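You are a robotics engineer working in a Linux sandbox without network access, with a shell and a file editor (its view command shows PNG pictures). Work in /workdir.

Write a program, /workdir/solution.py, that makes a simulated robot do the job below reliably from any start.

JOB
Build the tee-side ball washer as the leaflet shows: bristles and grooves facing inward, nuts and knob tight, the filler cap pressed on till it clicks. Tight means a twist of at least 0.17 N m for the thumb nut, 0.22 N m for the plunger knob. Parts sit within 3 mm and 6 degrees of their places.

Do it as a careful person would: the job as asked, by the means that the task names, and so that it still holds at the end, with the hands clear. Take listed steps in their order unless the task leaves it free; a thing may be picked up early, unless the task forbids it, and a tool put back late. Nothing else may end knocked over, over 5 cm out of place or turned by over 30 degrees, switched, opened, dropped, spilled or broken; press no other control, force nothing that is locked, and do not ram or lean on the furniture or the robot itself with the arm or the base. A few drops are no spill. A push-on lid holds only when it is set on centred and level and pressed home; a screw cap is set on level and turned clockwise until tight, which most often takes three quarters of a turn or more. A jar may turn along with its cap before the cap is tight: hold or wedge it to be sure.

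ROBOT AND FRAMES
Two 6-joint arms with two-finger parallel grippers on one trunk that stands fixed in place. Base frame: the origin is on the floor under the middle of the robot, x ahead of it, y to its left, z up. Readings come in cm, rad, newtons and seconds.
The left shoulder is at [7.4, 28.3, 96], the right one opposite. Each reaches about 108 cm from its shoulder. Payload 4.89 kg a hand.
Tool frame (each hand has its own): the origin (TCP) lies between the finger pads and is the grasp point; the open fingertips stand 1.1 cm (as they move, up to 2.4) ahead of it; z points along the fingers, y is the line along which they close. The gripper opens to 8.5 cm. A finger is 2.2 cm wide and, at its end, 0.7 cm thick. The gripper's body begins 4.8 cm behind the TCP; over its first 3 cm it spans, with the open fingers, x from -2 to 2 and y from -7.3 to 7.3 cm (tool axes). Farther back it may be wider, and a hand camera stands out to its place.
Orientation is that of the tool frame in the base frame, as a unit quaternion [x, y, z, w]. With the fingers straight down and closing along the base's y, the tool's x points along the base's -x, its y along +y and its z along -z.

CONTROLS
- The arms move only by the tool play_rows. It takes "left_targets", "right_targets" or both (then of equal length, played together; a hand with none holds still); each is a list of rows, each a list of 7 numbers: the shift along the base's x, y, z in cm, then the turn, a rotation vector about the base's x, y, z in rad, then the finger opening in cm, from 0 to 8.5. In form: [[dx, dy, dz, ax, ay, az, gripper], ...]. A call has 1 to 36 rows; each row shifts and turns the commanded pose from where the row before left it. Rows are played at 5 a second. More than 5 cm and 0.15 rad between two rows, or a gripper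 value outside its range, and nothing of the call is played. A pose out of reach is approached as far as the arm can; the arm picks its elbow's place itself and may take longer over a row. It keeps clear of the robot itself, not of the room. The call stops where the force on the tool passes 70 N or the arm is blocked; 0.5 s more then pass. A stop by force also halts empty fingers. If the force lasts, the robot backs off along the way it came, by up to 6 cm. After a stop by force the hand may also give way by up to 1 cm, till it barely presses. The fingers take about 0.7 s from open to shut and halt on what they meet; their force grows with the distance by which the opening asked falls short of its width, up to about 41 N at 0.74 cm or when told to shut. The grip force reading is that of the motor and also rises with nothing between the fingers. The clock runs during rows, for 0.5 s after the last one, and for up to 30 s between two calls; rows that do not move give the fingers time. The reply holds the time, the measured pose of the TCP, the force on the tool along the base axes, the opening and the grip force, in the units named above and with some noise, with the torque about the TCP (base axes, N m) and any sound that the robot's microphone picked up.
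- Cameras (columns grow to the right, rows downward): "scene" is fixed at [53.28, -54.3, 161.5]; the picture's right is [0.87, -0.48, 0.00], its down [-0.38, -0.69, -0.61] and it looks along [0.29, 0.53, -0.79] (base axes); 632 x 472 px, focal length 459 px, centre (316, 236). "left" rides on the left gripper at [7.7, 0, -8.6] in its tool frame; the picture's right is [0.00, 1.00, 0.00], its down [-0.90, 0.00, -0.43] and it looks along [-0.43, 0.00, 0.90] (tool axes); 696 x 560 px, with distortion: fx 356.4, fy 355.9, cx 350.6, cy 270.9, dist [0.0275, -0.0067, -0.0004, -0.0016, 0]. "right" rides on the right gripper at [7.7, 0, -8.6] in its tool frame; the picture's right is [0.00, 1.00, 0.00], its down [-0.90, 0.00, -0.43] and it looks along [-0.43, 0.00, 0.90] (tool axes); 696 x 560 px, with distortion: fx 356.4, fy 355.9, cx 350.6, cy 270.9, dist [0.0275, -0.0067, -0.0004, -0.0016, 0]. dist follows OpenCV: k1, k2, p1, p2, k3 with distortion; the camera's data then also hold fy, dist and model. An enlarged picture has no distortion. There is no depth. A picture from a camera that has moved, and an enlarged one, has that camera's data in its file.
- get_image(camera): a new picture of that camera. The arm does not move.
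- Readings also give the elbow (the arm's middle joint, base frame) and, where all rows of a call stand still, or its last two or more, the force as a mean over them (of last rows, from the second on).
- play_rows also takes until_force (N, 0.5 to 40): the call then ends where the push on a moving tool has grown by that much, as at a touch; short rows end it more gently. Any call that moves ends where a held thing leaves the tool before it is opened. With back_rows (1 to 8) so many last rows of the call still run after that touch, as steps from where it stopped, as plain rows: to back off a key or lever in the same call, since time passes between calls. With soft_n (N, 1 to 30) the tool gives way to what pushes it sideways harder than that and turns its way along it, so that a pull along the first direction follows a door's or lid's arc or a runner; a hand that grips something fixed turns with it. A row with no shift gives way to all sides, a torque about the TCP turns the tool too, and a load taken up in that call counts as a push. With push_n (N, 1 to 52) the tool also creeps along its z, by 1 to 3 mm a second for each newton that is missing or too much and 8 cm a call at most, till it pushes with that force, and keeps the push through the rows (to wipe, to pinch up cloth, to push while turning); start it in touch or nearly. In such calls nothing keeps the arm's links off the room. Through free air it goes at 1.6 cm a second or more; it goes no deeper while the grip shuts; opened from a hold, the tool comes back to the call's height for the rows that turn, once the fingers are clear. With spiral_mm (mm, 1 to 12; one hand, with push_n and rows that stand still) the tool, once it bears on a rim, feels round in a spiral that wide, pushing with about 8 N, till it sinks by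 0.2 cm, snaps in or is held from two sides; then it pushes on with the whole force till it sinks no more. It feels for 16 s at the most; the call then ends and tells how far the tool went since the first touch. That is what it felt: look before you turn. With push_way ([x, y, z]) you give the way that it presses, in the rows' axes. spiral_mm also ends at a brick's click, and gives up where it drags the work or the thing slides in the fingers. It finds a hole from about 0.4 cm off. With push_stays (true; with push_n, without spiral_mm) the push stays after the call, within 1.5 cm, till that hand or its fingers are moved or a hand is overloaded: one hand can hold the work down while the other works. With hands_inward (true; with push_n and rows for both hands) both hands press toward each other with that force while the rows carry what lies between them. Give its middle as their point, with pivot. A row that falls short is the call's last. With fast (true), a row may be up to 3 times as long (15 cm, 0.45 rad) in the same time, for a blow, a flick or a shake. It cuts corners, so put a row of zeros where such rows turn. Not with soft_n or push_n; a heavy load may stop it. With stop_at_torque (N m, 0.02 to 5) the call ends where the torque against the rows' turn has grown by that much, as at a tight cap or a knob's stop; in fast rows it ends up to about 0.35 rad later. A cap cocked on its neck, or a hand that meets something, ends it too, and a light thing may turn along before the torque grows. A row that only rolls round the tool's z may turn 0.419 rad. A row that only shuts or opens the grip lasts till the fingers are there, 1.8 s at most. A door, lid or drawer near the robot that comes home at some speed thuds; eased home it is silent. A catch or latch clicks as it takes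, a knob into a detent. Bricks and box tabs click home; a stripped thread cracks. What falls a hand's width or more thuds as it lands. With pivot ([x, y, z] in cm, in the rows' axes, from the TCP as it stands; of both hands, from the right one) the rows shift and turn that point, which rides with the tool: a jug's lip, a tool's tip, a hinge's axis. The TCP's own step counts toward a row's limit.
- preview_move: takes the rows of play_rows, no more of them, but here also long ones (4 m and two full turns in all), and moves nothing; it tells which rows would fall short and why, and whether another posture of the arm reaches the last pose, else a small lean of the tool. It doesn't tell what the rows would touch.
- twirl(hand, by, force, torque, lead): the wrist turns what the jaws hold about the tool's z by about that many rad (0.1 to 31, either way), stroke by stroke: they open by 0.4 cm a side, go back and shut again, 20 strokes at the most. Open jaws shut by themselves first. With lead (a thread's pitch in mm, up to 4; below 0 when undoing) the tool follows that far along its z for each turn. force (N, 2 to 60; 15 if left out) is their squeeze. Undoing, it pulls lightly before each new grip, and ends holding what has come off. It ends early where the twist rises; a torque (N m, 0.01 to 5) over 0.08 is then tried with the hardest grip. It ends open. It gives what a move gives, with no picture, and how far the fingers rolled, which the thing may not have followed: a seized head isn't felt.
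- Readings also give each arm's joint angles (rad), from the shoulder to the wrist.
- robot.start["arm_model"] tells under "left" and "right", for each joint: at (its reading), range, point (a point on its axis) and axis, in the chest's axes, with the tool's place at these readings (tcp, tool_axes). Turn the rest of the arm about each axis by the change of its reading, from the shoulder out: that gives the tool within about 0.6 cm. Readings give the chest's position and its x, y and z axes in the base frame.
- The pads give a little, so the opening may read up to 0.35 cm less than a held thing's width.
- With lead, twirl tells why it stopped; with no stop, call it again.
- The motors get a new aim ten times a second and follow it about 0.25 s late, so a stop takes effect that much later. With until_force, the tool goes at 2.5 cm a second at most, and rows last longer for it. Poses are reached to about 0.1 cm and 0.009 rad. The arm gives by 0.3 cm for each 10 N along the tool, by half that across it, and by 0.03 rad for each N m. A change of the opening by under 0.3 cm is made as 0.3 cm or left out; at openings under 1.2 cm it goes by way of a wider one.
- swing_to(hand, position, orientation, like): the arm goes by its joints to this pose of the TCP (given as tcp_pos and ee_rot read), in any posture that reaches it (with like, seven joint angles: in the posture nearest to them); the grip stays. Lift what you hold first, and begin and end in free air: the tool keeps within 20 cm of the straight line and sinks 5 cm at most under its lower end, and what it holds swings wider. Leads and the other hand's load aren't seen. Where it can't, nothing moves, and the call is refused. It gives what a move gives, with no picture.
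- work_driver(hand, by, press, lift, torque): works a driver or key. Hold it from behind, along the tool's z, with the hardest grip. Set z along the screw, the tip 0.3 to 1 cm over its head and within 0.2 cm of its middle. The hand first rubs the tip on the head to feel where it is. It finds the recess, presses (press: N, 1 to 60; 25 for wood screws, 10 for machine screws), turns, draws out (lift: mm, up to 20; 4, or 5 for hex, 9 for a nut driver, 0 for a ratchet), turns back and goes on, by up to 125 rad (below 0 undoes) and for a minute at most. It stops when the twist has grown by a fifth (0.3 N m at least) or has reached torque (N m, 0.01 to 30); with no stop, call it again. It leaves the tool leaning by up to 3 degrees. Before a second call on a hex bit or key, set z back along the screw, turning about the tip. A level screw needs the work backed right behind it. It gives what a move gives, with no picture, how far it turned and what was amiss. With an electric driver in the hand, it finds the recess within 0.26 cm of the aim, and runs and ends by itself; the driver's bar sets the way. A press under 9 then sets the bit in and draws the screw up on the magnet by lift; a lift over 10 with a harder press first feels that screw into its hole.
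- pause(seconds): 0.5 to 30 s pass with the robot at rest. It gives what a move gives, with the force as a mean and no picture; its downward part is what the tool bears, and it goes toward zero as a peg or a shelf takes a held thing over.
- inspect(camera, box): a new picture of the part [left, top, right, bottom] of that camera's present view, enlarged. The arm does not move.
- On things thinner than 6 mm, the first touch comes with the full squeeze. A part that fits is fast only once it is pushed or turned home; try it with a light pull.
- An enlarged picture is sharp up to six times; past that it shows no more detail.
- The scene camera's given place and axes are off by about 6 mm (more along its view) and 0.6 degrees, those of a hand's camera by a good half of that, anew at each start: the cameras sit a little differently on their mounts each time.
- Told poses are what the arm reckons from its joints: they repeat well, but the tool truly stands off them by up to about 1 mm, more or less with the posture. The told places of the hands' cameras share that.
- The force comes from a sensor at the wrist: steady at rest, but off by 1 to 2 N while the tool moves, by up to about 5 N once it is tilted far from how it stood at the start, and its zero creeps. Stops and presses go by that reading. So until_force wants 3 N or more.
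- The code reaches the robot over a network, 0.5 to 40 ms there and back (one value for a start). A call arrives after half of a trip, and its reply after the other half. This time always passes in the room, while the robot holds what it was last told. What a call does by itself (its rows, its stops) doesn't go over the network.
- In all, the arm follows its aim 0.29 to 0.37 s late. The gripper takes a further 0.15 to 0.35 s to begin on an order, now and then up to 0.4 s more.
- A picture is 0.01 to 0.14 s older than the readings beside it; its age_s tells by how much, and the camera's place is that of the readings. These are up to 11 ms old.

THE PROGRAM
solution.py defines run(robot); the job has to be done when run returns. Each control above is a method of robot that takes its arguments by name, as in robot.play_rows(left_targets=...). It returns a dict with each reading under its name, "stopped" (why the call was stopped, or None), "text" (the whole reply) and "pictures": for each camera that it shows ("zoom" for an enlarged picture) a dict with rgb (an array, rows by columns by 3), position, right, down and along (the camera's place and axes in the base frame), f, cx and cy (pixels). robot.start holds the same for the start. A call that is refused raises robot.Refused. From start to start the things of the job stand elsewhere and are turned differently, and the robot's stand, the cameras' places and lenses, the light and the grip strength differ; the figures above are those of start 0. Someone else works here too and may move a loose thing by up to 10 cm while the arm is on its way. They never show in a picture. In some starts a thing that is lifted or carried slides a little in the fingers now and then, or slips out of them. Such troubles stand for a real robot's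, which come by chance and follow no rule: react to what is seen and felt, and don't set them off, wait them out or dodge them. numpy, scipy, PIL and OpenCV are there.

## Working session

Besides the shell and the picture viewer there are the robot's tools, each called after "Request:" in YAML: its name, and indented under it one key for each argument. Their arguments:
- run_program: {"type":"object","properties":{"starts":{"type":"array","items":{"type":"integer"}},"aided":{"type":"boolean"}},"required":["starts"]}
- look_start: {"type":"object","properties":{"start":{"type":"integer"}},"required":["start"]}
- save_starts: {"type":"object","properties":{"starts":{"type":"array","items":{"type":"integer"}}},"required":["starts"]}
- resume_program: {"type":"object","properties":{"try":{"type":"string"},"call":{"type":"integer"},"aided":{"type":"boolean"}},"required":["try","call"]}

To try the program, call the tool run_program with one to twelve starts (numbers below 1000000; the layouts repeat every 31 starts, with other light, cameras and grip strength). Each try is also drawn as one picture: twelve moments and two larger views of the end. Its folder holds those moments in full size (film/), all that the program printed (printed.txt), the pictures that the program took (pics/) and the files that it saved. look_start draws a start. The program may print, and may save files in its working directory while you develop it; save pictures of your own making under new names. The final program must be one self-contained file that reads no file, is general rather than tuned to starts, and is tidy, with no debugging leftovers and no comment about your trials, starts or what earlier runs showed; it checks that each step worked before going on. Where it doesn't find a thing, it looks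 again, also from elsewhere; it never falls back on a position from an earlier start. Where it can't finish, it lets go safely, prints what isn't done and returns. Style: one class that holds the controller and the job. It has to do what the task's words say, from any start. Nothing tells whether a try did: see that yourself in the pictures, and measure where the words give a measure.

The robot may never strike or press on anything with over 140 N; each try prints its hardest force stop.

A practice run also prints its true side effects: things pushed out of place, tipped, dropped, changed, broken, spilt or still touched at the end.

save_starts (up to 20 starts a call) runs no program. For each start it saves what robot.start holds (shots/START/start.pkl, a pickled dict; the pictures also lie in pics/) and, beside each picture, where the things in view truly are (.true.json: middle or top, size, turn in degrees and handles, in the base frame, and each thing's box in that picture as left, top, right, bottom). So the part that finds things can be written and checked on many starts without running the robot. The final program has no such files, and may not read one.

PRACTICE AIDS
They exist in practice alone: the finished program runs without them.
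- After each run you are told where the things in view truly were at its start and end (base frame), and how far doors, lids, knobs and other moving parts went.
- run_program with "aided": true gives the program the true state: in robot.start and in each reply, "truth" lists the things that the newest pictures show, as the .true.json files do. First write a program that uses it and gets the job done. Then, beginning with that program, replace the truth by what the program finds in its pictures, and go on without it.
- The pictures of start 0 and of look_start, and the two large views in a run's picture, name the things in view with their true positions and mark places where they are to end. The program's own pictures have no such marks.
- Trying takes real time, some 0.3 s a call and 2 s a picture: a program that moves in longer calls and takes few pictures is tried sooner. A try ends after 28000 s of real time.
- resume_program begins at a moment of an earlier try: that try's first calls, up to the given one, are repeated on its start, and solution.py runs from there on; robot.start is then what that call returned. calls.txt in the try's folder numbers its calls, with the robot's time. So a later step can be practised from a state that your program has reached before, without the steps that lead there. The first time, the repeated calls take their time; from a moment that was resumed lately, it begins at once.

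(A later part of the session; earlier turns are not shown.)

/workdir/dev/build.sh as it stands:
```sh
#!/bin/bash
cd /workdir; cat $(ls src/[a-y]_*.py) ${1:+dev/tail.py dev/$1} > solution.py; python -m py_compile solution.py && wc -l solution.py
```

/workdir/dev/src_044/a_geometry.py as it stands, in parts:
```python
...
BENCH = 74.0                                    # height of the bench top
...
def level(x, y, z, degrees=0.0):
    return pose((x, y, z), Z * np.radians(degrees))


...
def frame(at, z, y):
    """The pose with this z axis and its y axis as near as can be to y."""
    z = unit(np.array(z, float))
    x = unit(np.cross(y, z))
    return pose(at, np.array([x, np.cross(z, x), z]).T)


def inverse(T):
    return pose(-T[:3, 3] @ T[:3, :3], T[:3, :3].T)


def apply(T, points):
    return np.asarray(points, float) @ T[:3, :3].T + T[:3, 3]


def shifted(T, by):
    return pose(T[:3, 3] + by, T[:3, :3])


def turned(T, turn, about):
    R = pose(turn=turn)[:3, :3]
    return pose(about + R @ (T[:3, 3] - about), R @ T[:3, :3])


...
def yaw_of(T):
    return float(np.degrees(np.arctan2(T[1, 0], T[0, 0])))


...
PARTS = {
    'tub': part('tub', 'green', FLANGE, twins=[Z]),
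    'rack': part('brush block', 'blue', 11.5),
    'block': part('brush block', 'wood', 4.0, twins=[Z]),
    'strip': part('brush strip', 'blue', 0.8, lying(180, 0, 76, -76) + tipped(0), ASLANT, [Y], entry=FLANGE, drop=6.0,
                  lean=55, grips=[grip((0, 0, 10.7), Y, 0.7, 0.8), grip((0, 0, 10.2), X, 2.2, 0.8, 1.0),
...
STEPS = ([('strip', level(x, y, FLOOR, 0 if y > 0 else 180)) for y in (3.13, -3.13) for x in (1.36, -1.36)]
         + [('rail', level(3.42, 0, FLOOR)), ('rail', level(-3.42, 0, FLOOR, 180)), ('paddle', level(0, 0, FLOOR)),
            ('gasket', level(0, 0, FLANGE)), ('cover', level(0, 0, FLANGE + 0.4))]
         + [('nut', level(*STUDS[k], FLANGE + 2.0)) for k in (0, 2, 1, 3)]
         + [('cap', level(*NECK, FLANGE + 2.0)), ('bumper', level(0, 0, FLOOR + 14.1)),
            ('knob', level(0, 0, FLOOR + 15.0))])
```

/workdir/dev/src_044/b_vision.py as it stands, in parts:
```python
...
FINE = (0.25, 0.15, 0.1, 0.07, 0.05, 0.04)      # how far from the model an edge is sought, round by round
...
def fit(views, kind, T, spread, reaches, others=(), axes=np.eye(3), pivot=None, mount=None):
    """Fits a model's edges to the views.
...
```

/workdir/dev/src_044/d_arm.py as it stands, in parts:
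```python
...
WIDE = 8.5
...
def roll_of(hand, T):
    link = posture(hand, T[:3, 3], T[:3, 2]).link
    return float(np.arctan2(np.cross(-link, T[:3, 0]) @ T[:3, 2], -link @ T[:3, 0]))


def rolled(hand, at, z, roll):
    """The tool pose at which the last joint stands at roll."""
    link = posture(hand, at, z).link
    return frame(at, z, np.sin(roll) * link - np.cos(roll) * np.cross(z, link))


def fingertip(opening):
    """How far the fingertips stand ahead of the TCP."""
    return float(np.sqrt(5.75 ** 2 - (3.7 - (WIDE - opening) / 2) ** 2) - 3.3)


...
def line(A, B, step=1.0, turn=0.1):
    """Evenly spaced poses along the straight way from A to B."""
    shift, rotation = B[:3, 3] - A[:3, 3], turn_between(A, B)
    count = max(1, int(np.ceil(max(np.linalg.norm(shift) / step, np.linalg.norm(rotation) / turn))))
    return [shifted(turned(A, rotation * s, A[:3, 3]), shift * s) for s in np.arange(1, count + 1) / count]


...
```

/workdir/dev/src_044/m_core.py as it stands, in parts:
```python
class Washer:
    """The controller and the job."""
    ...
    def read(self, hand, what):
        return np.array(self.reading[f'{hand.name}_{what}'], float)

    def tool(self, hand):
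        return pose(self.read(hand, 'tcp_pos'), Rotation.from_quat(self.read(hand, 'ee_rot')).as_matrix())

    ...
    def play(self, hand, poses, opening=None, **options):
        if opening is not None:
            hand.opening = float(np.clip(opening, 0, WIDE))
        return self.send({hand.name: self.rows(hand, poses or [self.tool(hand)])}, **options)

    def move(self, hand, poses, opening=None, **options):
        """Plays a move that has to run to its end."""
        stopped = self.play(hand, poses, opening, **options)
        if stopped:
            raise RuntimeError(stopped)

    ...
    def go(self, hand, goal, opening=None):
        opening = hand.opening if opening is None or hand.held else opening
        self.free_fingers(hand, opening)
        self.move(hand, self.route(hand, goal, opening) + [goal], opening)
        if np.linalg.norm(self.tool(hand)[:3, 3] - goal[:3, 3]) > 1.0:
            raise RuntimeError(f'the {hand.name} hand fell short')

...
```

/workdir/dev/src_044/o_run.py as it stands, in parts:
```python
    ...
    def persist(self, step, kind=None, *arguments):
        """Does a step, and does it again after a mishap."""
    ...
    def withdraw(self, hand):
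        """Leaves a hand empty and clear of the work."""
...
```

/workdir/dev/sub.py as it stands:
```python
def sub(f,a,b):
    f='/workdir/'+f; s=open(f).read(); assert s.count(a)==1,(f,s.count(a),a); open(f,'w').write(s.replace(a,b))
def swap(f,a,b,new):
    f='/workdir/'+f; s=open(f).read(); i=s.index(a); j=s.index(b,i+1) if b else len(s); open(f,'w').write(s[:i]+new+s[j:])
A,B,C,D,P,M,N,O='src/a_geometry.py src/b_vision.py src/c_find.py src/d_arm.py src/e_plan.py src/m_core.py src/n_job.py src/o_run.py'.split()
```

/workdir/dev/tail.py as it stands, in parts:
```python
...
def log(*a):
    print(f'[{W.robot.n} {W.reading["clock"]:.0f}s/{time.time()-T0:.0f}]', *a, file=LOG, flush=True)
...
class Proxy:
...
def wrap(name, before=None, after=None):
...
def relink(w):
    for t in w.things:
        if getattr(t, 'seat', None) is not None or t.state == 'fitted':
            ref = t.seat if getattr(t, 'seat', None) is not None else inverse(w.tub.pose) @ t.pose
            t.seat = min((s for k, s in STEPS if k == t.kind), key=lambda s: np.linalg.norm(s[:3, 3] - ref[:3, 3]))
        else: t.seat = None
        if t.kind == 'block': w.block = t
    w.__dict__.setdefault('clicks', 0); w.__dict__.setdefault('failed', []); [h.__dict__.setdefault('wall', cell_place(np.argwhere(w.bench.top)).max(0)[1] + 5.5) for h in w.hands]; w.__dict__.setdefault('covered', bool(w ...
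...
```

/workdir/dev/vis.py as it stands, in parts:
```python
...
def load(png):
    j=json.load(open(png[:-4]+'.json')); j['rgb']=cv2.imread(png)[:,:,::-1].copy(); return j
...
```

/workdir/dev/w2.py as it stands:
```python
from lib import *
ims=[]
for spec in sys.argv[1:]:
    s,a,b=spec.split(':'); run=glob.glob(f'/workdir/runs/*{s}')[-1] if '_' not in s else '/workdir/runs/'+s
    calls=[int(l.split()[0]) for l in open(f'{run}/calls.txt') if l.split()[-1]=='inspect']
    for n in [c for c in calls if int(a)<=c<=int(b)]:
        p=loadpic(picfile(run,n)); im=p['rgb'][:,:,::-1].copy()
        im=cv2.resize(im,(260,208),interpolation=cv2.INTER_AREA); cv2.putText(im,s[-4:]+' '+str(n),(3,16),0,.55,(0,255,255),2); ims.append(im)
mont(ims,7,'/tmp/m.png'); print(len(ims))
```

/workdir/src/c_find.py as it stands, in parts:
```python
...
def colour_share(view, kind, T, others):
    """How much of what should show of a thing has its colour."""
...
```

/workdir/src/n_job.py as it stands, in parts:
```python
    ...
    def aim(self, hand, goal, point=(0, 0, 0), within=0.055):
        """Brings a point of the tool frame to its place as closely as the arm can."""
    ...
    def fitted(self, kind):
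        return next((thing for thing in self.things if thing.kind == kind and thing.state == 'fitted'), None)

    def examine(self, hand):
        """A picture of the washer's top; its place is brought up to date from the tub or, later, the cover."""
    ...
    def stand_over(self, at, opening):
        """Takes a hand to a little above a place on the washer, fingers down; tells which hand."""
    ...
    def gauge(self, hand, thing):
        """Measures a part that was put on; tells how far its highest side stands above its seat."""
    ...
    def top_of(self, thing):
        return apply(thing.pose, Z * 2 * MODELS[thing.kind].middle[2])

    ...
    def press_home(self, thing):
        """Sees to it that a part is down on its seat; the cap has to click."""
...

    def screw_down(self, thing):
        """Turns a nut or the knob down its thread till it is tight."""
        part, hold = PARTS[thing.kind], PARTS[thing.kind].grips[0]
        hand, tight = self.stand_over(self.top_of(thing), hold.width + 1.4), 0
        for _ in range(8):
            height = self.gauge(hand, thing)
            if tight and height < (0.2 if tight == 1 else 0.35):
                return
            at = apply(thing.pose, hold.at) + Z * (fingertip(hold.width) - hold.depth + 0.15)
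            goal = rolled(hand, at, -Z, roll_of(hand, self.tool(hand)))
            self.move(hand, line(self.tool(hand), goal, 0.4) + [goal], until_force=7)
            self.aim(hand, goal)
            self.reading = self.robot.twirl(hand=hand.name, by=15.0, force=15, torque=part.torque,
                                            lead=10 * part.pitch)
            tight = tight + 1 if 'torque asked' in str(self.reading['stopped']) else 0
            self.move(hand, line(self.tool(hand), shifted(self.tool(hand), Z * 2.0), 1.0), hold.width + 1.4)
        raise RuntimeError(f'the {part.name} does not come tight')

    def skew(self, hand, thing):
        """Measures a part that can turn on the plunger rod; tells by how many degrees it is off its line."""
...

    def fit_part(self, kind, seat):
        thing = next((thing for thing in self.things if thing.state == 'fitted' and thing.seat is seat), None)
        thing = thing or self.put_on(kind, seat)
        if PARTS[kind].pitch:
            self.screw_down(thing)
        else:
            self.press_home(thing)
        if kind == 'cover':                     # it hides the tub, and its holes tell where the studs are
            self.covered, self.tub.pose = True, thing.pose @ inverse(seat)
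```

View /tmp/m.png

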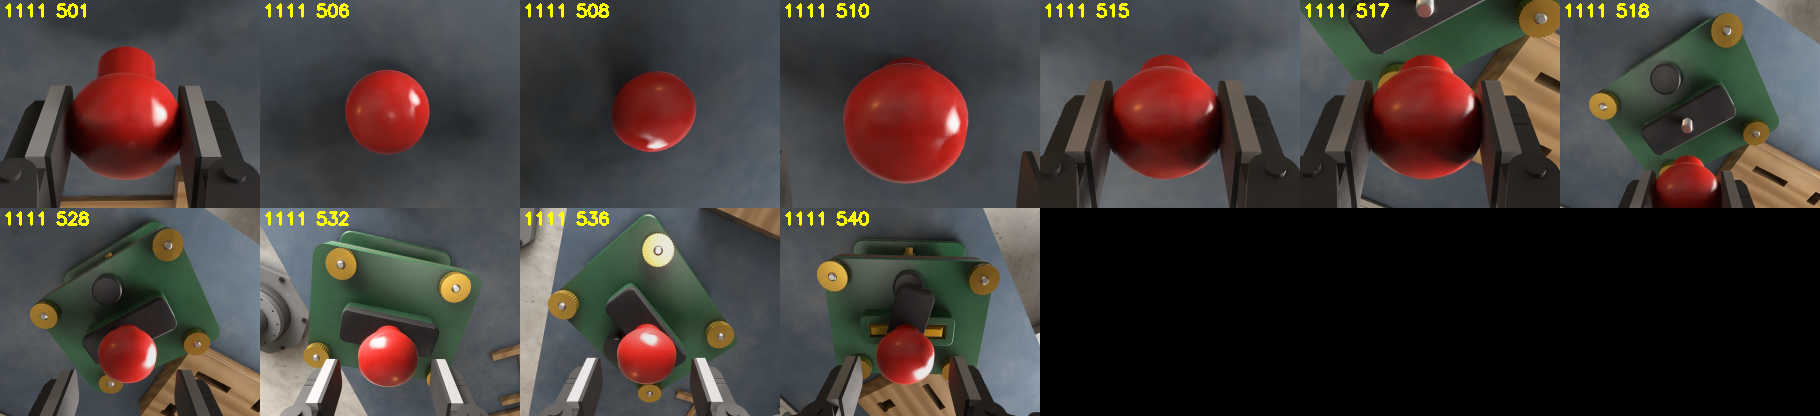

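```bash
cd /workdir && cat > dev/y4.py <<'EOF'
def run(robot):
    global W
    w=W=Washer.__new__(Washer); w.__dict__.update(pickle.load(open('/workdir/dev/states/end_044_start1111.pkl','rb')))
    w.robot=Proxy(robot,540); w.reading=robot.pause(seconds=0.5); relink(w); w.mishaps=(RuntimeError,)
    for h in w.hands: h.opening=float(w.read(h,'opening'))
    hand=min(w.hands,key=lambda h:np.linalg.norm((w.tool(h)-w.tub.pose)[:2,3])); b,k=w.fitted('bumper'),w.fitted('knob')
    def tr(): return [(t['name'][-6:],t['yaw'],t['tilt'],t['centre']) for t in w.robot.truth if t['name'] in('splash bumper','plunger knob','ball paddle')]
    part=PARTS['knob']; hold=part.grips[0]
    def twirl(by,**kw):
        at = apply(k.pose, hold.at) + Z * (fingertip(hold.width) - hold.depth + 0.15)
        goal = rolled(hand, at, -Z, roll_of(hand, w.tool(hand)))
        w.move(hand, line(w.tool(hand), goal, 0.4) + [goal], until_force=7)
        w.aim(hand, goal)
        w.reading = w.robot.twirl(hand=hand.name, by=by, lead=1.25, **kw)
        w.move(hand, line(w.tool(hand), shifted(w.tool(hand), Z * 2.0), 1.0), hold.width + 1.4)
    w.stand_over(w.top_of(k),5.3); s=w.skew(hand,b); print(hand.name,'skew',s,tr())
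    for i in range(4):
        twirl(-0.7,force=40); w.examine(hand); print('undone',tr())
    s=w.skew(hand,b); print('skew',s)
    for i in range(6):
        twirl(0.6,force=15,torque=0.3); w.examine(hand); print('redone',tr())
    print(''.join(l[:330]+'\n' for l in open('log.txt') if '>' in l))
EOF
dev/build.sh y4.py
```

```text
2307 solution.py
```

Request:
resume_program:
  try: "044_start1111"
  call: 540
  aided: true

```text
start 1111: the program ran to its end; ended at 2030 s after 48 calls; force stops 0; side effects: none; picture: runs/048_start1111/film.png
truly, at the start (base frame, cm): washer tub middle [85.7, 10.8, 81.5], turned 3.0 degrees; brush strip middle [84.6, 37.3, 80.4], turned -90.0 degrees; brush strip middle [84.6, 32.3, 80.4], turned -90.0 degrees; brush strip middle [84.6, 27.3, 80.4], turned -90.0 degrees; brush strip middle [84.6, 22.3, 80.4], turned -90.0 degrees; guide rail middle [77.0, 38.4, 80.4], turned -90.0 degrees; guide rail middle [77.0, 33.9, 80.4], turned -90.0 degrees; ball paddle middle [76.9, 24.9, 82.8], turned -90.0 degrees; lid gasket middle [90.3, -5.8, 74.9], turned -25.0 degrees; washer cover middle [69.2, -12.1, 75.6], turned -169.0 degrees; splash bumper middle [64.6, -23.2, 75.2], turned -171.0 degrees; thumb nut middle [72.0, 4.0, 74.5], turned -141.0 degrees; thumb nut middle [60.9, -30.3, 74.5], turned 123.0 degrees; thumb nut middle [86.7, -34.4, 75.5], turned 5.0 degrees; thumb nut middle [97.6, -20.6, 74.5], turned -94.0 degrees; plunger knob middle [101.2, -34.4, 76.0], turned 64.0 degrees
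truly, at the end (base frame, cm): washer tub middle [71.1, 7.4, 81.5], turned -33.0 degrees; ball paddle middle [71.1, 7.5, 83.6], turned -31.0 degrees; lid gasket middle [71.2, 7.4, 86.0], turned -33.0 degrees; washer cover middle [71.2, 7.5, 87.8], turned -33.0 degrees; splash bumper middle [71.1, 7.5, 89.9], turned 48.0 degrees; thumb nut middle [69.8, 13.5, 88.3], turned -145.0 degrees; thumb nut middle [64.1, 7.0, 88.3], turned 139.0 degrees; thumb nut middle [77.2, 8.7, 88.3], turned 23.0 degrees; thumb nut middle [73.6, 0.8, 88.3], turned -24.0 degrees; plunger knob middle [71.1, 7.5, 92.4], turned 81.0 degrees; filler cap middle [69.2, 4.5, 88.5], turned 158.0 degrees; brush block middle [80.9, 29.9, 76.0], turned -90.0 degrees; gasket rest middle [87.4, -14.6, 74.6], turned -90.0 degrees; leaflet middle [112.4, 14.3, 87.3], turned -92.0 degrees; parts board middle [78.2, -29.5, 74.5], turned -88.0 degrees
 [71.2, 7.4, 83.6]), ('bumper', 44.0, 0, [71.2, 7.3, 89.9]), ('r knob', 174.0, 0, [71.2, 7.4, 92.4])]
redone [('paddle', -35.0, 0, [71.2, 7.4, 83.6]), ('bumper', 44.0, 0, [71.2, 7.3, 89.9]), ('r knob', 140.0, 0, [71.2, 7.4, 92.4])]
redone [('paddle', -35.0, 0, [71.2, 7.4, 83.6]), ('bumper', 44.0, 0, [71.1, 7.4, 89.9]), ('r knob', 105.0, 0, [71.2, 7.4, 92.4])]
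redone [('paddle', -31.0, 0, [71.2, 7.4, 83.6]), ('bumper', 48.0, 0, [71.1, 7.4, 89.9]), ('r knob', 80.0, 0, [71.2, 7.4, 92.4])]
redone [('paddle', -31.0, 0, [71.1, 7.5, 83.6]), ('bumper', 48.0, 0, [71.1, 7.5, 89.9]), ('r knob', 81.0, 0, [71.1, 7.5, 92.4])]
[544 1908s/57]    > twirl r by=-0.7 lead=1.25 force=40 [71.2, 7.45, 94.42] F [-0.1, 0.1, 0.2] T [-0.03, -0.04, 0.01] op 5.73 gf 0.1 fingers rolled: -0.698 | strokes: 2

[551 1922s/87]    > twirl r by=-0.7 lead=1.25 force=40 [71.18, 7.46, 94.43] F [-0.6, -0.1, 0.7] T [-0.01, -0.11, 0.0] op 5.73 gf 0.0 fingers rolled: -0.698 | strokes: 1

[556 1933s/118]    > twirl r by=-0.7 lead=1.25 force=40 [71.21, 7.48, 94.43] F [-0.5, -0.2, 0.4] T [-0.01, -0.08, 0.0] op 5.68 gf 0.0 fingers rolled: -0.698 | strokes: 1

[560 1952s/170]    > twirl r by=-0.7 lead=1.25 force=40 [71.22, 7.48, 94.49] F [-0.5, 0.0, 0.4] T [-0.01, -0.09, 0.0] op 5.73 gf 0.1 fingers rolled: -0.698 | strokes: 1

[565 1962s/195]    > twirl r by=0.6 lead=1.25 force=15 torque=0.3 [71.2, 7.46, 94.41] F [-0.3, 0.2, 0.7] T [-0.06, -0.07, 0.0] op 5.73 gf 0.0 fingers rolled: 0.593 | strokes: 1

[569 1972s/226]    > twirl r by=0.6 lead=1.25 force=15 torque=0.3 [71.18, 7.48, 94.47] F [-0.1, 0.4, 0.7] T [-0.07, -0.04, 0.0] op 5.73 gf 0.1 fingers rolled: 0.593 | strokes: 1

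[573 1982s/258]    > twirl r by=0.6 lead=1.25 force=15 torque=0.3 [71.2, 7.47, 94.4] F [-0.2, -0.1, 0.6] T [0.0, -0.06, 0.01] op 5.73 gf 0.0 fingers rolled: 0.593 | strokes: 1

[577 1993s/290]    > twirl r by=0.6 lead=1.25 force=15 torque=0.3 [71.16, 7.45, 94.39] F [-0.1, 0.3, 0.7] T [-0.05, -0.02, 0.0] op 5.73 gf 0.1 fingers rolled: 0.593 | strokes: 1

[581 2010s/344]    > twirl r by=0.6 lead=1.25 force=15 torque=0.3 [71.12, 7.46, 94.45] F [-0.2, 0.0, 0.6] T [-0.01, -0.05, -0.01] op 5.73 gf 0.1 fingers rolled: 0.262 | strokes: 2 | stopped: the twist at the wrist rose to the torque asked for

[585 2028s/397]    > twirl r by=0.6 lead=1.25 force=15 torque=0.3 [71.19, 7.46, 94.48] F [-0.2, 0.3, 0.5] T [-0.05, -0.04, 0.0] op 5.68 gf 0.0 fingers rolled: 0.087 | strokes: 2 | stopped: the twist at the wrist rose to the torque asked for
```

```bash
cd /workdir && cat > /tmp/ed.py <<'EOF'
import sys; sys.path.insert(0,'/workdir/dev')
from sub import *
swap(N, "    def screw_down(self, thing):", "    def fit_part(self, kind, seat):", '''    def twirl(self, hand, thing, **how):
        """Turns a nut or the knob on its thread; tells whether the twist rose to the torque asked for."""
        part, hold = PARTS[thing.kind], PARTS[thing.kind].grips[0]
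        at = apply(thing.pose, hold.at) + Z * (fingertip(hold.width) - hold.depth + 0.15)
        goal = rolled(hand, at, -Z, roll_of(hand, self.tool(hand)))
        self.move(hand, line(self.tool(hand), goal, 0.4) + [goal], hold.width + 1.4, until_force=7)
        self.aim(hand, goal)
        self.reading = self.robot.twirl(hand=hand.name, lead=10 * part.pitch, **how)
        tight = 'torque asked' in str(self.reading['stopped'])
        self.move(hand, line(self.tool(hand), shifted(self.tool(hand), Z * 2.0), 1.0))
        return tight

    def screw_down(self, thing):
        """Turns a nut or the knob down its thread till it is tight."""
        part = PARTS[thing.kind]
        hand, tight = self.stand_over(self.top_of(thing), part.grips[0].width + 1.4), 0
        for _ in range(8):
            height = self.gauge(hand, thing)
            if tight and height < (0.2 if tight == 1 else 0.35):
                return
            tight = tight + 1 if self.twirl(hand, thing, by=15.0, force=15, torque=part.torque) else 0
        raise RuntimeError(f'the {part.name} does not come tight')

    def bestride(self, hand, bumper, skew=0.0):
        """Takes the open hand over the ends of the bumper; tells the pose in which it can grip them."""
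        hold, T = PARTS['bumper'].grips[-1], self.tub.pose @ bumper.seat @ level(0, 0, 0, skew)
        at = apply(bumper.pose, hold.at) + Z * (fingertip(hold.width) - 0.2)
        G = min((frame(at, -Z, side * T[:3, 0]) for side in (1, -1)),
                key=lambda G: abs(roll_of(hand, G) + np.radians(skew) / 2))
        self.go(hand, shifted(G, Z * (BENCH + self.height() + 4.0 - at[2])), WIDE)
        return G

    def skew(self, hand, bumper):
        """Measures the bumper, which can turn on the plunger rod; tells by how many degrees it is off its line."""
        self.bestride(hand, bumper)
        view, others = self.examine(hand), self.others(bumper)
        seat, spread = self.tub.pose @ bumper.seat, (0.1, 0.1, 1e-3, 1e-4, 1e-4, 0.1)
        results = [fit([view], 'bumper', seat @ level(0, 0, 0, degrees), spread, (0.4,) + FINE, others)
                   for degrees in range(-90, 90, 10)]
        best = max(results, key=lambda result: result.found + colour_share(view, 'bumper', result.pose, others))
        if best.found < 0.5:
            raise RuntimeError('the bumper does not show clearly')
        bumper.pose = best.pose
        return yaw_of(inverse(seat) @ best.pose)

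    def turn_back(self, hand, bumper, skew):
        """Takes the loose bumper by its ends and turns it on to its line."""
        G, width = self.bestride(hand, bumper, skew), PARTS['bumper'].grips[-1].width
        rise = (self.tool(hand) - G)[:3, 3]
        self.move(hand, line(self.tool(hand), G, 0.4) + [G], until_force=7)
        self.aim(hand, G)
        self.move(hand, [], width - 0.3)
        self.play(hand, line(G, turned(G, -Z * np.radians(skew), G[:3, 3]), turn=0.05), stop_at_torque=0.3)
        self.move(hand, [], WIDE)
        self.move(hand, line(self.tool(hand), shifted(self.tool(hand), rise), 1.0))

    def straighten(self, bumper, knob):
        """Sees to it that the bumper is still in line; if not, eases the knob, turns it back and tightens anew."""
        for tries_left in (3, 2, 1, 0):
            hand = self.stand_over(self.top_of(knob), WIDE)
            skew = self.skew(hand, bumper)
            if abs(skew) < 4.5:
                return
            if tries_left:
                self.twirl(hand, knob, by=-2.0, force=40)
                for _ in range(3):
                    self.turn_back(hand, bumper, skew)
                    skew = self.skew(hand, bumper)
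                    if abs(skew) < 1.5:
                        break
                self.screw_down(knob)
        raise RuntimeError('the bumper does not stay in line')

''')
sub(N, """            self.press_home(thing)
        if kind == 'cover':""", """            self.press_home(thing)
        if kind == 'knob':
            self.straighten(self.fitted('bumper'), thing)
        if kind == 'cover':""")
EOF
python /tmp/ed.py
cat > dev/y4.py <<'EOF'
def tr(): return [(t['name'][-6:],t['yaw']) for t in W.robot.truth if t['name'] in('washer tub','splash bumper','plunger knob','ball paddle')]
wrap('skew', after=lambda s,r,t,hand,b: log(f'> skew {r:.1f} {t:.1f}s', tr()))
def run(robot):
    global W
    w=W=Washer.__new__(Washer); w.__dict__.update(pickle.load(open('/workdir/dev/states/end_044_start1111.pkl','rb')))
    w.robot=Proxy(robot,540); w.reading=robot.pause(seconds=0.5); relink(w); w.mishaps=(RuntimeError,)
    for h in w.hands: h.opening=float(w.read(h,'opening'))
    w.persist(w.fit_part,*STEPS[-1])
    for h in w.hands: w.withdraw(h)
    print(''.join(l[:60]+l[110:230]+'\n' if 'skew' not in l else l for l in open('log.txt') if '>' in l))
EOF
dev/build.sh y4.py
```

```text
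2322 solution.py
```

Request:
resume_program:
  try: "044_start1111"
  call: 540
  aided: true

```text
start 1111: the program ran to its end; ended at 2213 s after 122 calls; force stops 0; side effects: none; picture: runs/049_start1111/film.png
truly, at the start (base frame, cm): washer tub middle [85.7, 10.8, 81.5], turned 3.0 degrees; brush strip middle [84.6, 37.3, 80.4], turned -90.0 degrees; brush strip middle [84.6, 32.3, 80.4], turned -90.0 degrees; brush strip middle [84.6, 27.3, 80.4], turned -90.0 degrees; brush strip middle [84.6, 22.3, 80.4], turned -90.0 degrees; guide rail middle [77.0, 38.4, 80.4], turned -90.0 degrees; guide rail middle [77.0, 33.9, 80.4], turned -90.0 degrees; ball paddle middle [76.9, 24.9, 82.8], turned -90.0 degrees; lid gasket middle [90.3, -5.8, 74.9], turned -25.0 degrees; washer cover middle [69.2, -12.1, 75.6], turned -169.0 degrees; splash bumper middle [64.6, -23.2, 75.2], turned -171.0 degrees; thumb nut middle [72.0, 4.0, 74.5], turned -141.0 degrees; thumb nut middle [60.9, -30.3, 74.5], turned 123.0 degrees; thumb nut middle [86.7, -34.4, 75.5], turned 5.0 degrees; thumb nut middle [97.6, -20.6, 74.5], turned -94.0 degrees; plunger knob middle [101.2, -34.4, 76.0], turned 64.0 degrees
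truly, at the end (base frame, cm): washer tub middle [71.1, 7.4, 81.5], turned -33.0 degrees; lid gasket middle [71.2, 7.4, 86.0], turned -33.0 degrees; washer cover middle [71.2, 7.5, 87.8], turned -33.0 degrees; splash bumper middle [71.2, 7.4, 89.9], turned -31.0 degrees; thumb nut middle [69.8, 13.5, 88.3], turned -145.0 degrees; thumb nut middle [64.1, 7.0, 88.3], turned 139.0 degrees; thumb nut middle [77.2, 8.7, 88.3], turned 23.0 degrees; thumb nut middle [73.6, 0.8, 88.3], turned -24.0 degrees; plunger knob middle [71.1, 7.5, 92.4], turned 75.0 degrees; filler cap middle [69.2, 4.5, 88.5], turned 158.0 degrees
s/272]    > rows r stop_at_torque=0.3 [71.27, 7.36, op 7.64 gf 5.0 stopped in row 4 (right hand): the torque grew by the amount asked; the commanded pose is now the measur
[578 1997s/285] > skew 51.2 0.7s [('er tub', -33.0), ('paddle', -33.0), ('bumper', 14.0), ('r knob', 83.0)]
[585 2020s/344]    > twirl r lead=1.25 by=15.0 force=15 torq0.07, -0.11, 0.0] op 5.73 gf 0.0 fingers rolled: 0.087 | strokes: 2 | stopped: the twist at the wrist rose to the torque
[590 2025s/352] > skew 49.4 1.0s [('er tub', -33.0), ('paddle', -31.0), ('bumper', 17.0), ('r knob', 81.0)]
[592 2043s/409]    > twirl r lead=1.25 by=-2.0 force=40 [71.5, 0.0] op 5.64 gf 0.0 fingers rolled: -0.332 | strokes: 2 | stopped: it turns too hard, or the strokes slip, at about 0
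[598 2056s/436]    > rows r stop_at_torque=0.3 [71.21, 7.35, op 7.6 gf 4.9 stopped in row 5 (right hand): the torque grew by the amount asked; the commanded pose is now the measure
[602 2062s/446] > skew 40.3 1.1s [('er tub', -33.0), ('paddle', -34.0), ('bumper', 7.0), ('r knob', 89.0)]
[607 2074s/470]    > rows r stop_at_torque=0.3 [71.23, 7.35,op 7.64 gf 5.3 stopped in row 3 (right hand): the torque grew by the amount asked; the commanded pose is now the measure
[611 2079s/480] > skew 40.2 0.9s [('er tub', -33.0), ('paddle', -33.0), ('bumper', 7.0), ('r knob', 89.0)]
[616 2091s/504]    > rows r stop_at_torque=0.3 [71.24, 7.3, op 7.64 gf 5.5 stopped in row 4 (right hand): the torque grew by the amount asked; the commanded pose is now the measure
[620 2097s/516] > skew 38.5 1.1s [('er tub', -33.0), ('paddle', -33.0), ('bumper', 6.0), ('r knob', 87.0)]
[626 2119s/567]    > twirl r lead=1.25 by=15.0 force=15 torq[-0.07, -0.03, -0.01] op 5.68 gf 0.1 fingers rolled: 0.087 | strokes: 2 | stopped: the twist at the wrist rose to the to
[631 2123s/574] > skew 40.6 1.0s [('er tub', -33.0), ('paddle', -31.0), ('bumper', 8.0), ('r knob', 84.0)]
[634 2146s/643]    > twirl r lead=1.25 by=-2.0 force=40 [71., 0.0] op 5.73 gf 0.1 fingers rolled: -2.007 | strokes: 3

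[642 2168s/702]    > rows r stop_at_torque=0.3 [71.21, 7.32, op 7.56 gf 4.1 

[646 2173s/712] > skew -0.7 1.1s [('er tub', -33.0), ('paddle', -34.0), ('bumper', -33.0), ('r knob', -164.0)]
[652 2199s/790]    > twirl r lead=1.25 by=15.0 force=15 torq0.1, -0.03, -0.01] op 5.6 gf 0.0 fingers rolled: 1.798 | strokes: 3 | stopped: the twist at the wrist rose to the torque
[657 2205s/800] > skew 1.4 0.7s [('er tub', -33.0), ('paddle', -32.0), ('bumper', -31.0), ('r knob', 75.0)]
```

```bash
cd /workdir && grep -a '>' runs/049_start1111/log.txt | cut -c1-420; cd dev; python w2.py 049_start1111:540:700
```

```text
[544 1905s/49]    > twirl r lead=1.25 by=15.0 force=15 torque=0.3 [71.21, 7.38, 94.44] F [-0.3, -0.1, 0.7] T [-0.01, -0.05, 0.0] op 5.73 gf 0.1 fingers rolled: 0.087 | strokes: 2 | stopped: the twist at the wrist rose to the torque asked for
[549 1909s/56] > skew 79.9 0.9s [('er tub', -33.0), ('paddle', -31.0), ('bumper', 47.0), ('r knob', 80.0)]
[551 1927s/104]    > twirl r lead=1.25 by=-2.0 force=40 [71.24, 7.38, 94.44] F [-0.4, -0.2, 0.7] T [0.0, -0.07, 0.0] op 5.64 gf 0.0 fingers rolled: -0.332 | strokes: 2 | stopped: it turns too hard, or the strokes slip, at about 0.49 N m
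[556 1946s/171]    > rows r stop_at_torque=0.3 [71.25, 7.27, 91.18] F [-1.1, 0.1, 0.7] T [-0.02, -0.06, -0.01] op 7.6 gf 17.3 stopped in row 11 (right hand): the torque grew by the amount asked; the commanded pose is now the measured one
[560 1953s/184] > skew 53.6 0.8s [('er tub', -33.0), ('paddle', -34.0), ('bumper', 18.0), ('r knob', 87.0)]
[565 1969s/222]    > rows r stop_at_torque=0.3 [71.2, 7.47, 91.18] F [-0.6, 0.1, 0.7] T [-0.06, -0.04, -0.03] op 7.6 gf 5.0 stopped in row 4 (right hand): the torque grew by the amount asked; the commanded pose is now the measured one
[569 1975s/231] > skew 49.5 0.9s [('er tub', -33.0), ('paddle', -33.0), ('bumper', 17.0), ('r knob', 86.0)]
[574 1991s/272]    > rows r stop_at_torque=0.3 [71.27, 7.36, 91.15] F [-0.9, 0.3, 0.8] T [-0.07, -0.14, -0.02] op 7.64 gf 5.0 stopped in row 4 (right hand): the torque grew by the amount asked; the commanded pose is now the measured one
[578 1997s/285] > skew 51.2 0.7s [('er tub', -33.0), ('paddle', -33.0), ('bumper', 14.0), ('r knob', 83.0)]
[585 2020s/344]    > twirl r lead=1.25 by=15.0 force=15 torque=0.3 [71.14, 7.31, 94.5] F [-0.7, 0.4, 0.5] T [-0.07, -0.11, 0.0] op 5.73 gf 0.0 fingers rolled: 0.087 | strokes: 2 | stopped: the twist at the wrist rose to the torque asked for
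[590 2025s/352] > skew 49.4 1.0s [('er tub', -33.0), ('paddle', -31.0), ('bumper', 17.0), ('r knob', 81.0)]
[592 2043s/409]    > twirl r lead=1.25 by=-2.0 force=40 [71.24, 7.45, 94.46] F [-0.2, 0.3, 0.4] T [-0.06, -0.05, 0.0] op 5.64 gf 0.0 fingers rolled: -0.332 | strokes: 2 | stopped: it turns too hard, or the strokes slip, at about 0.45 N m
[598 2056s/436]    > rows r stop_at_torque=0.3 [71.21, 7.35, 91.15] F [-0.5, 0.3, 0.5] T [-0.05, -0.07, -0.01] op 7.6 gf 4.9 stopped in row 5 (right hand): the torque grew by the amount asked; the commanded pose is now the measured one
[602 2062s/446] > skew 40.3 1.1s [('er tub', -33.0), ('paddle', -34.0), ('bumper', 7.0), ('r knob', 89.0)]
[607 2074s/470]    > rows r stop_at_torque=0.3 [71.23, 7.35, 91.16] F [-0.4, 0.4, 0.3] T [-0.06, -0.1, -0.02] op 7.64 gf 5.3 stopped in row 3 (right hand): the torque grew by the amount asked; the commanded pose is now the measured one
[611 2079s/480] > skew 40.2 0.9s [('er tub', -33.0), ('paddle', -33.0), ('bumper', 7.0), ('r knob', 89.0)]
[616 2091s/504]    > rows r stop_at_torque=0.3 [71.24, 7.3, 91.15] F [-0.8, 0.1, 0.8] T [-0.03, -0.05, -0.01] op 7.64 gf 5.5 stopped in row 4 (right hand): the torque grew by the amount asked; the commanded pose is now the measured one
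[620 2097s/516] > skew 38.5 1.1s [('er tub', -33.0), ('paddle', -33.0), ('bumper', 6.0), ('r knob', 87.0)]
[626 2119s/567]    > twirl r lead=1.25 by=15.0 force=15 torque=0.3 [71.14, 7.28, 94.42] F [-0.1, 0.4, -0.1] T [-0.07, -0.03, -0.01] op 5.68 gf 0.1 fingers rolled: 0.087 | strokes: 2 | stopped: the twist at the wrist rose to the torque asked for
[631 2123s/574] > skew 40.6 1.0s [('er tub', -33.0), ('paddle', -31.0), ('bumper', 8.0), ('r knob', 84.0)]
[634 2146s/643]    > twirl r lead=1.25 by=-2.0 force=40 [71.26, 7.44, 94.39] F [0.0, 0.4, 0.4] T [-0.07, -0.01, 0.0] op 5.73 gf 0.1 fingers rolled: -2.007 | strokes: 3
[642 2168s/702]    > rows r stop_at_torque=0.3 [71.21, 7.32, 91.16] F [-0.1, 0.3, 0.1] T [-0.04, -0.02, -0.01] op 7.56 gf 4.1 
[646 2173s/712] > skew -0.7 1.1s [('er tub', -33.0), ('paddle', -34.0), ('bumper', -33.0), ('r knob', -164.0)]
[652 2199s/790]    > twirl r lead=1.25 by=15.0 force=15 torque=0.3 [71.19, 7.47, 94.37] F [0.0, 0.7, 0.3] T [-0.1, -0.03, -0.01] op 5.6 gf 0.0 fingers rolled: 1.798 | strokes: 3 | stopped: the twist at the wrist rose to the torque asked for
[657 2205s/800] > skew 1.4 0.7s [('er tub', -33.0), ('paddle', -32.0), ('bumper', -31.0), ('r knob', 75.0)]
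20
```

```bash
cd /workdir && python - <<'EOF'
import sys; sys.path.insert(0,'/workdir/dev')
from sub import *
sub(N, "self.twirl(hand, knob, by=-2.0, force=40)", "self.twirl(hand, knob, by=-2.0, force=40, torque=0.9)")
sub(N, "self.move(hand, [], width - 0.3)", "self.move(hand, [], width - 0.6)")
EOF
dev/build.sh y4.py
```

```text
2322 solution.py
```

Request:
resume_program:
  try: "044_start1111"
  call: 540
  aided: true

```text
start 1111: the program ran to its end; ended at 1986 s after 39 calls; force stops 0; side effects: none; picture: runs/050_start1111/film.png
truly, at the start (base frame, cm): washer tub middle [85.7, 10.8, 81.5], turned 3.0 degrees; brush strip middle [84.6, 37.3, 80.4], turned -90.0 degrees; brush strip middle [84.6, 32.3, 80.4], turned -90.0 degrees; brush strip middle [84.6, 27.3, 80.4], turned -90.0 degrees; brush strip middle [84.6, 22.3, 80.4], turned -90.0 degrees; guide rail middle [77.0, 38.4, 80.4], turned -90.0 degrees; guide rail middle [77.0, 33.9, 80.4], turned -90.0 degrees; ball paddle middle [76.9, 24.9, 82.8], turned -90.0 degrees; lid gasket middle [90.3, -5.8, 74.9], turned -25.0 degrees; washer cover middle [69.2, -12.1, 75.6], turned -169.0 degrees; splash bumper middle [64.6, -23.2, 75.2], turned -171.0 degrees; thumb nut middle [72.0, 4.0, 74.5], turned -141.0 degrees; thumb nut middle [60.9, -30.3, 74.5], turned 123.0 degrees; thumb nut middle [86.7, -34.4, 75.5], turned 5.0 degrees; thumb nut middle [97.6, -20.6, 74.5], turned -94.0 degrees; plunger knob middle [101.2, -34.4, 76.0], turned 64.0 degrees
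truly, at the end (base frame, cm): washer tub middle [71.1, 7.4, 81.5], turned -33.0 degrees; lid gasket middle [71.2, 7.4, 86.0], turned -33.0 degrees; washer cover middle [71.2, 7.5, 87.8], turned -33.0 degrees; splash bumper middle [71.3, 7.5, 89.9], turned -31.0 degrees; thumb nut middle [69.8, 13.5, 88.3], turned -145.0 degrees; thumb nut middle [64.1, 7.0, 88.3], turned 139.0 degrees; thumb nut middle [77.2, 8.7, 88.3], turned 23.0 degrees; thumb nut middle [73.6, 0.8, 88.3], turned -24.0 degrees; plunger knob middle [71.2, 7.4, 92.4], turned 80.0 degrees; filler cap middle [69.2, 4.5, 88.5], turned 158.0 degrees
[544 1906s/63]    > twirl r lead=1.25 by=15.0 force=15 torqu.05, -0.07, 0.0] op 5.73 gf 0.1 fingers rolled: 0.087 | strokes: 2 | stopped: the twist at the wrist rose to the torque 
[549 1910s/70] > skew 79.7 1.1s [('er tub', -33.0), ('paddle', -31.0), ('bumper', 46.0), ('r knob', 80.0)]
[554 1926s/118]    > twirl r lead=1.25 by=-2.0 force=40 torq0.02, -0.06, 0.0] op 5.64 gf 0.0 fingers rolled: -2.007 | strokes: 2

[561 1945s/171]    > rows r stop_at_torque=0.3 [71.29, 7.36, 7.56 gf 19.2 

[565 1950s/181] > skew -0.0 1.0s [('er tub', -33.0), ('paddle', -34.0), ('bumper', -33.0), ('r knob', -176.0)]
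[569 1972s/247]    > twirl r lead=1.25 by=15.0 force=15 torq-0.02, -0.09, -0.01] op 5.64 gf 0.1 fingers rolled: 1.868 | strokes: 3 | stopped: the twist at the wrist rose to the tor
[574 1978s/257] > skew 2.1 1.0s [('er tub', -33.0), ('paddle', -32.0), ('bumper', -31.0), ('r knob', 80.0)]
```

```bash
cd /workdir && dev/build.sh && awk 'length>120' solution.py | wc -l && python -m pyflakes solution.py; cp solution.py dev/solution_051.py; rm -rf dev/src_051; cp -r src dev/src_051
```

```text
2174 solution.py
0
python3.13: No module named pyflakes
```

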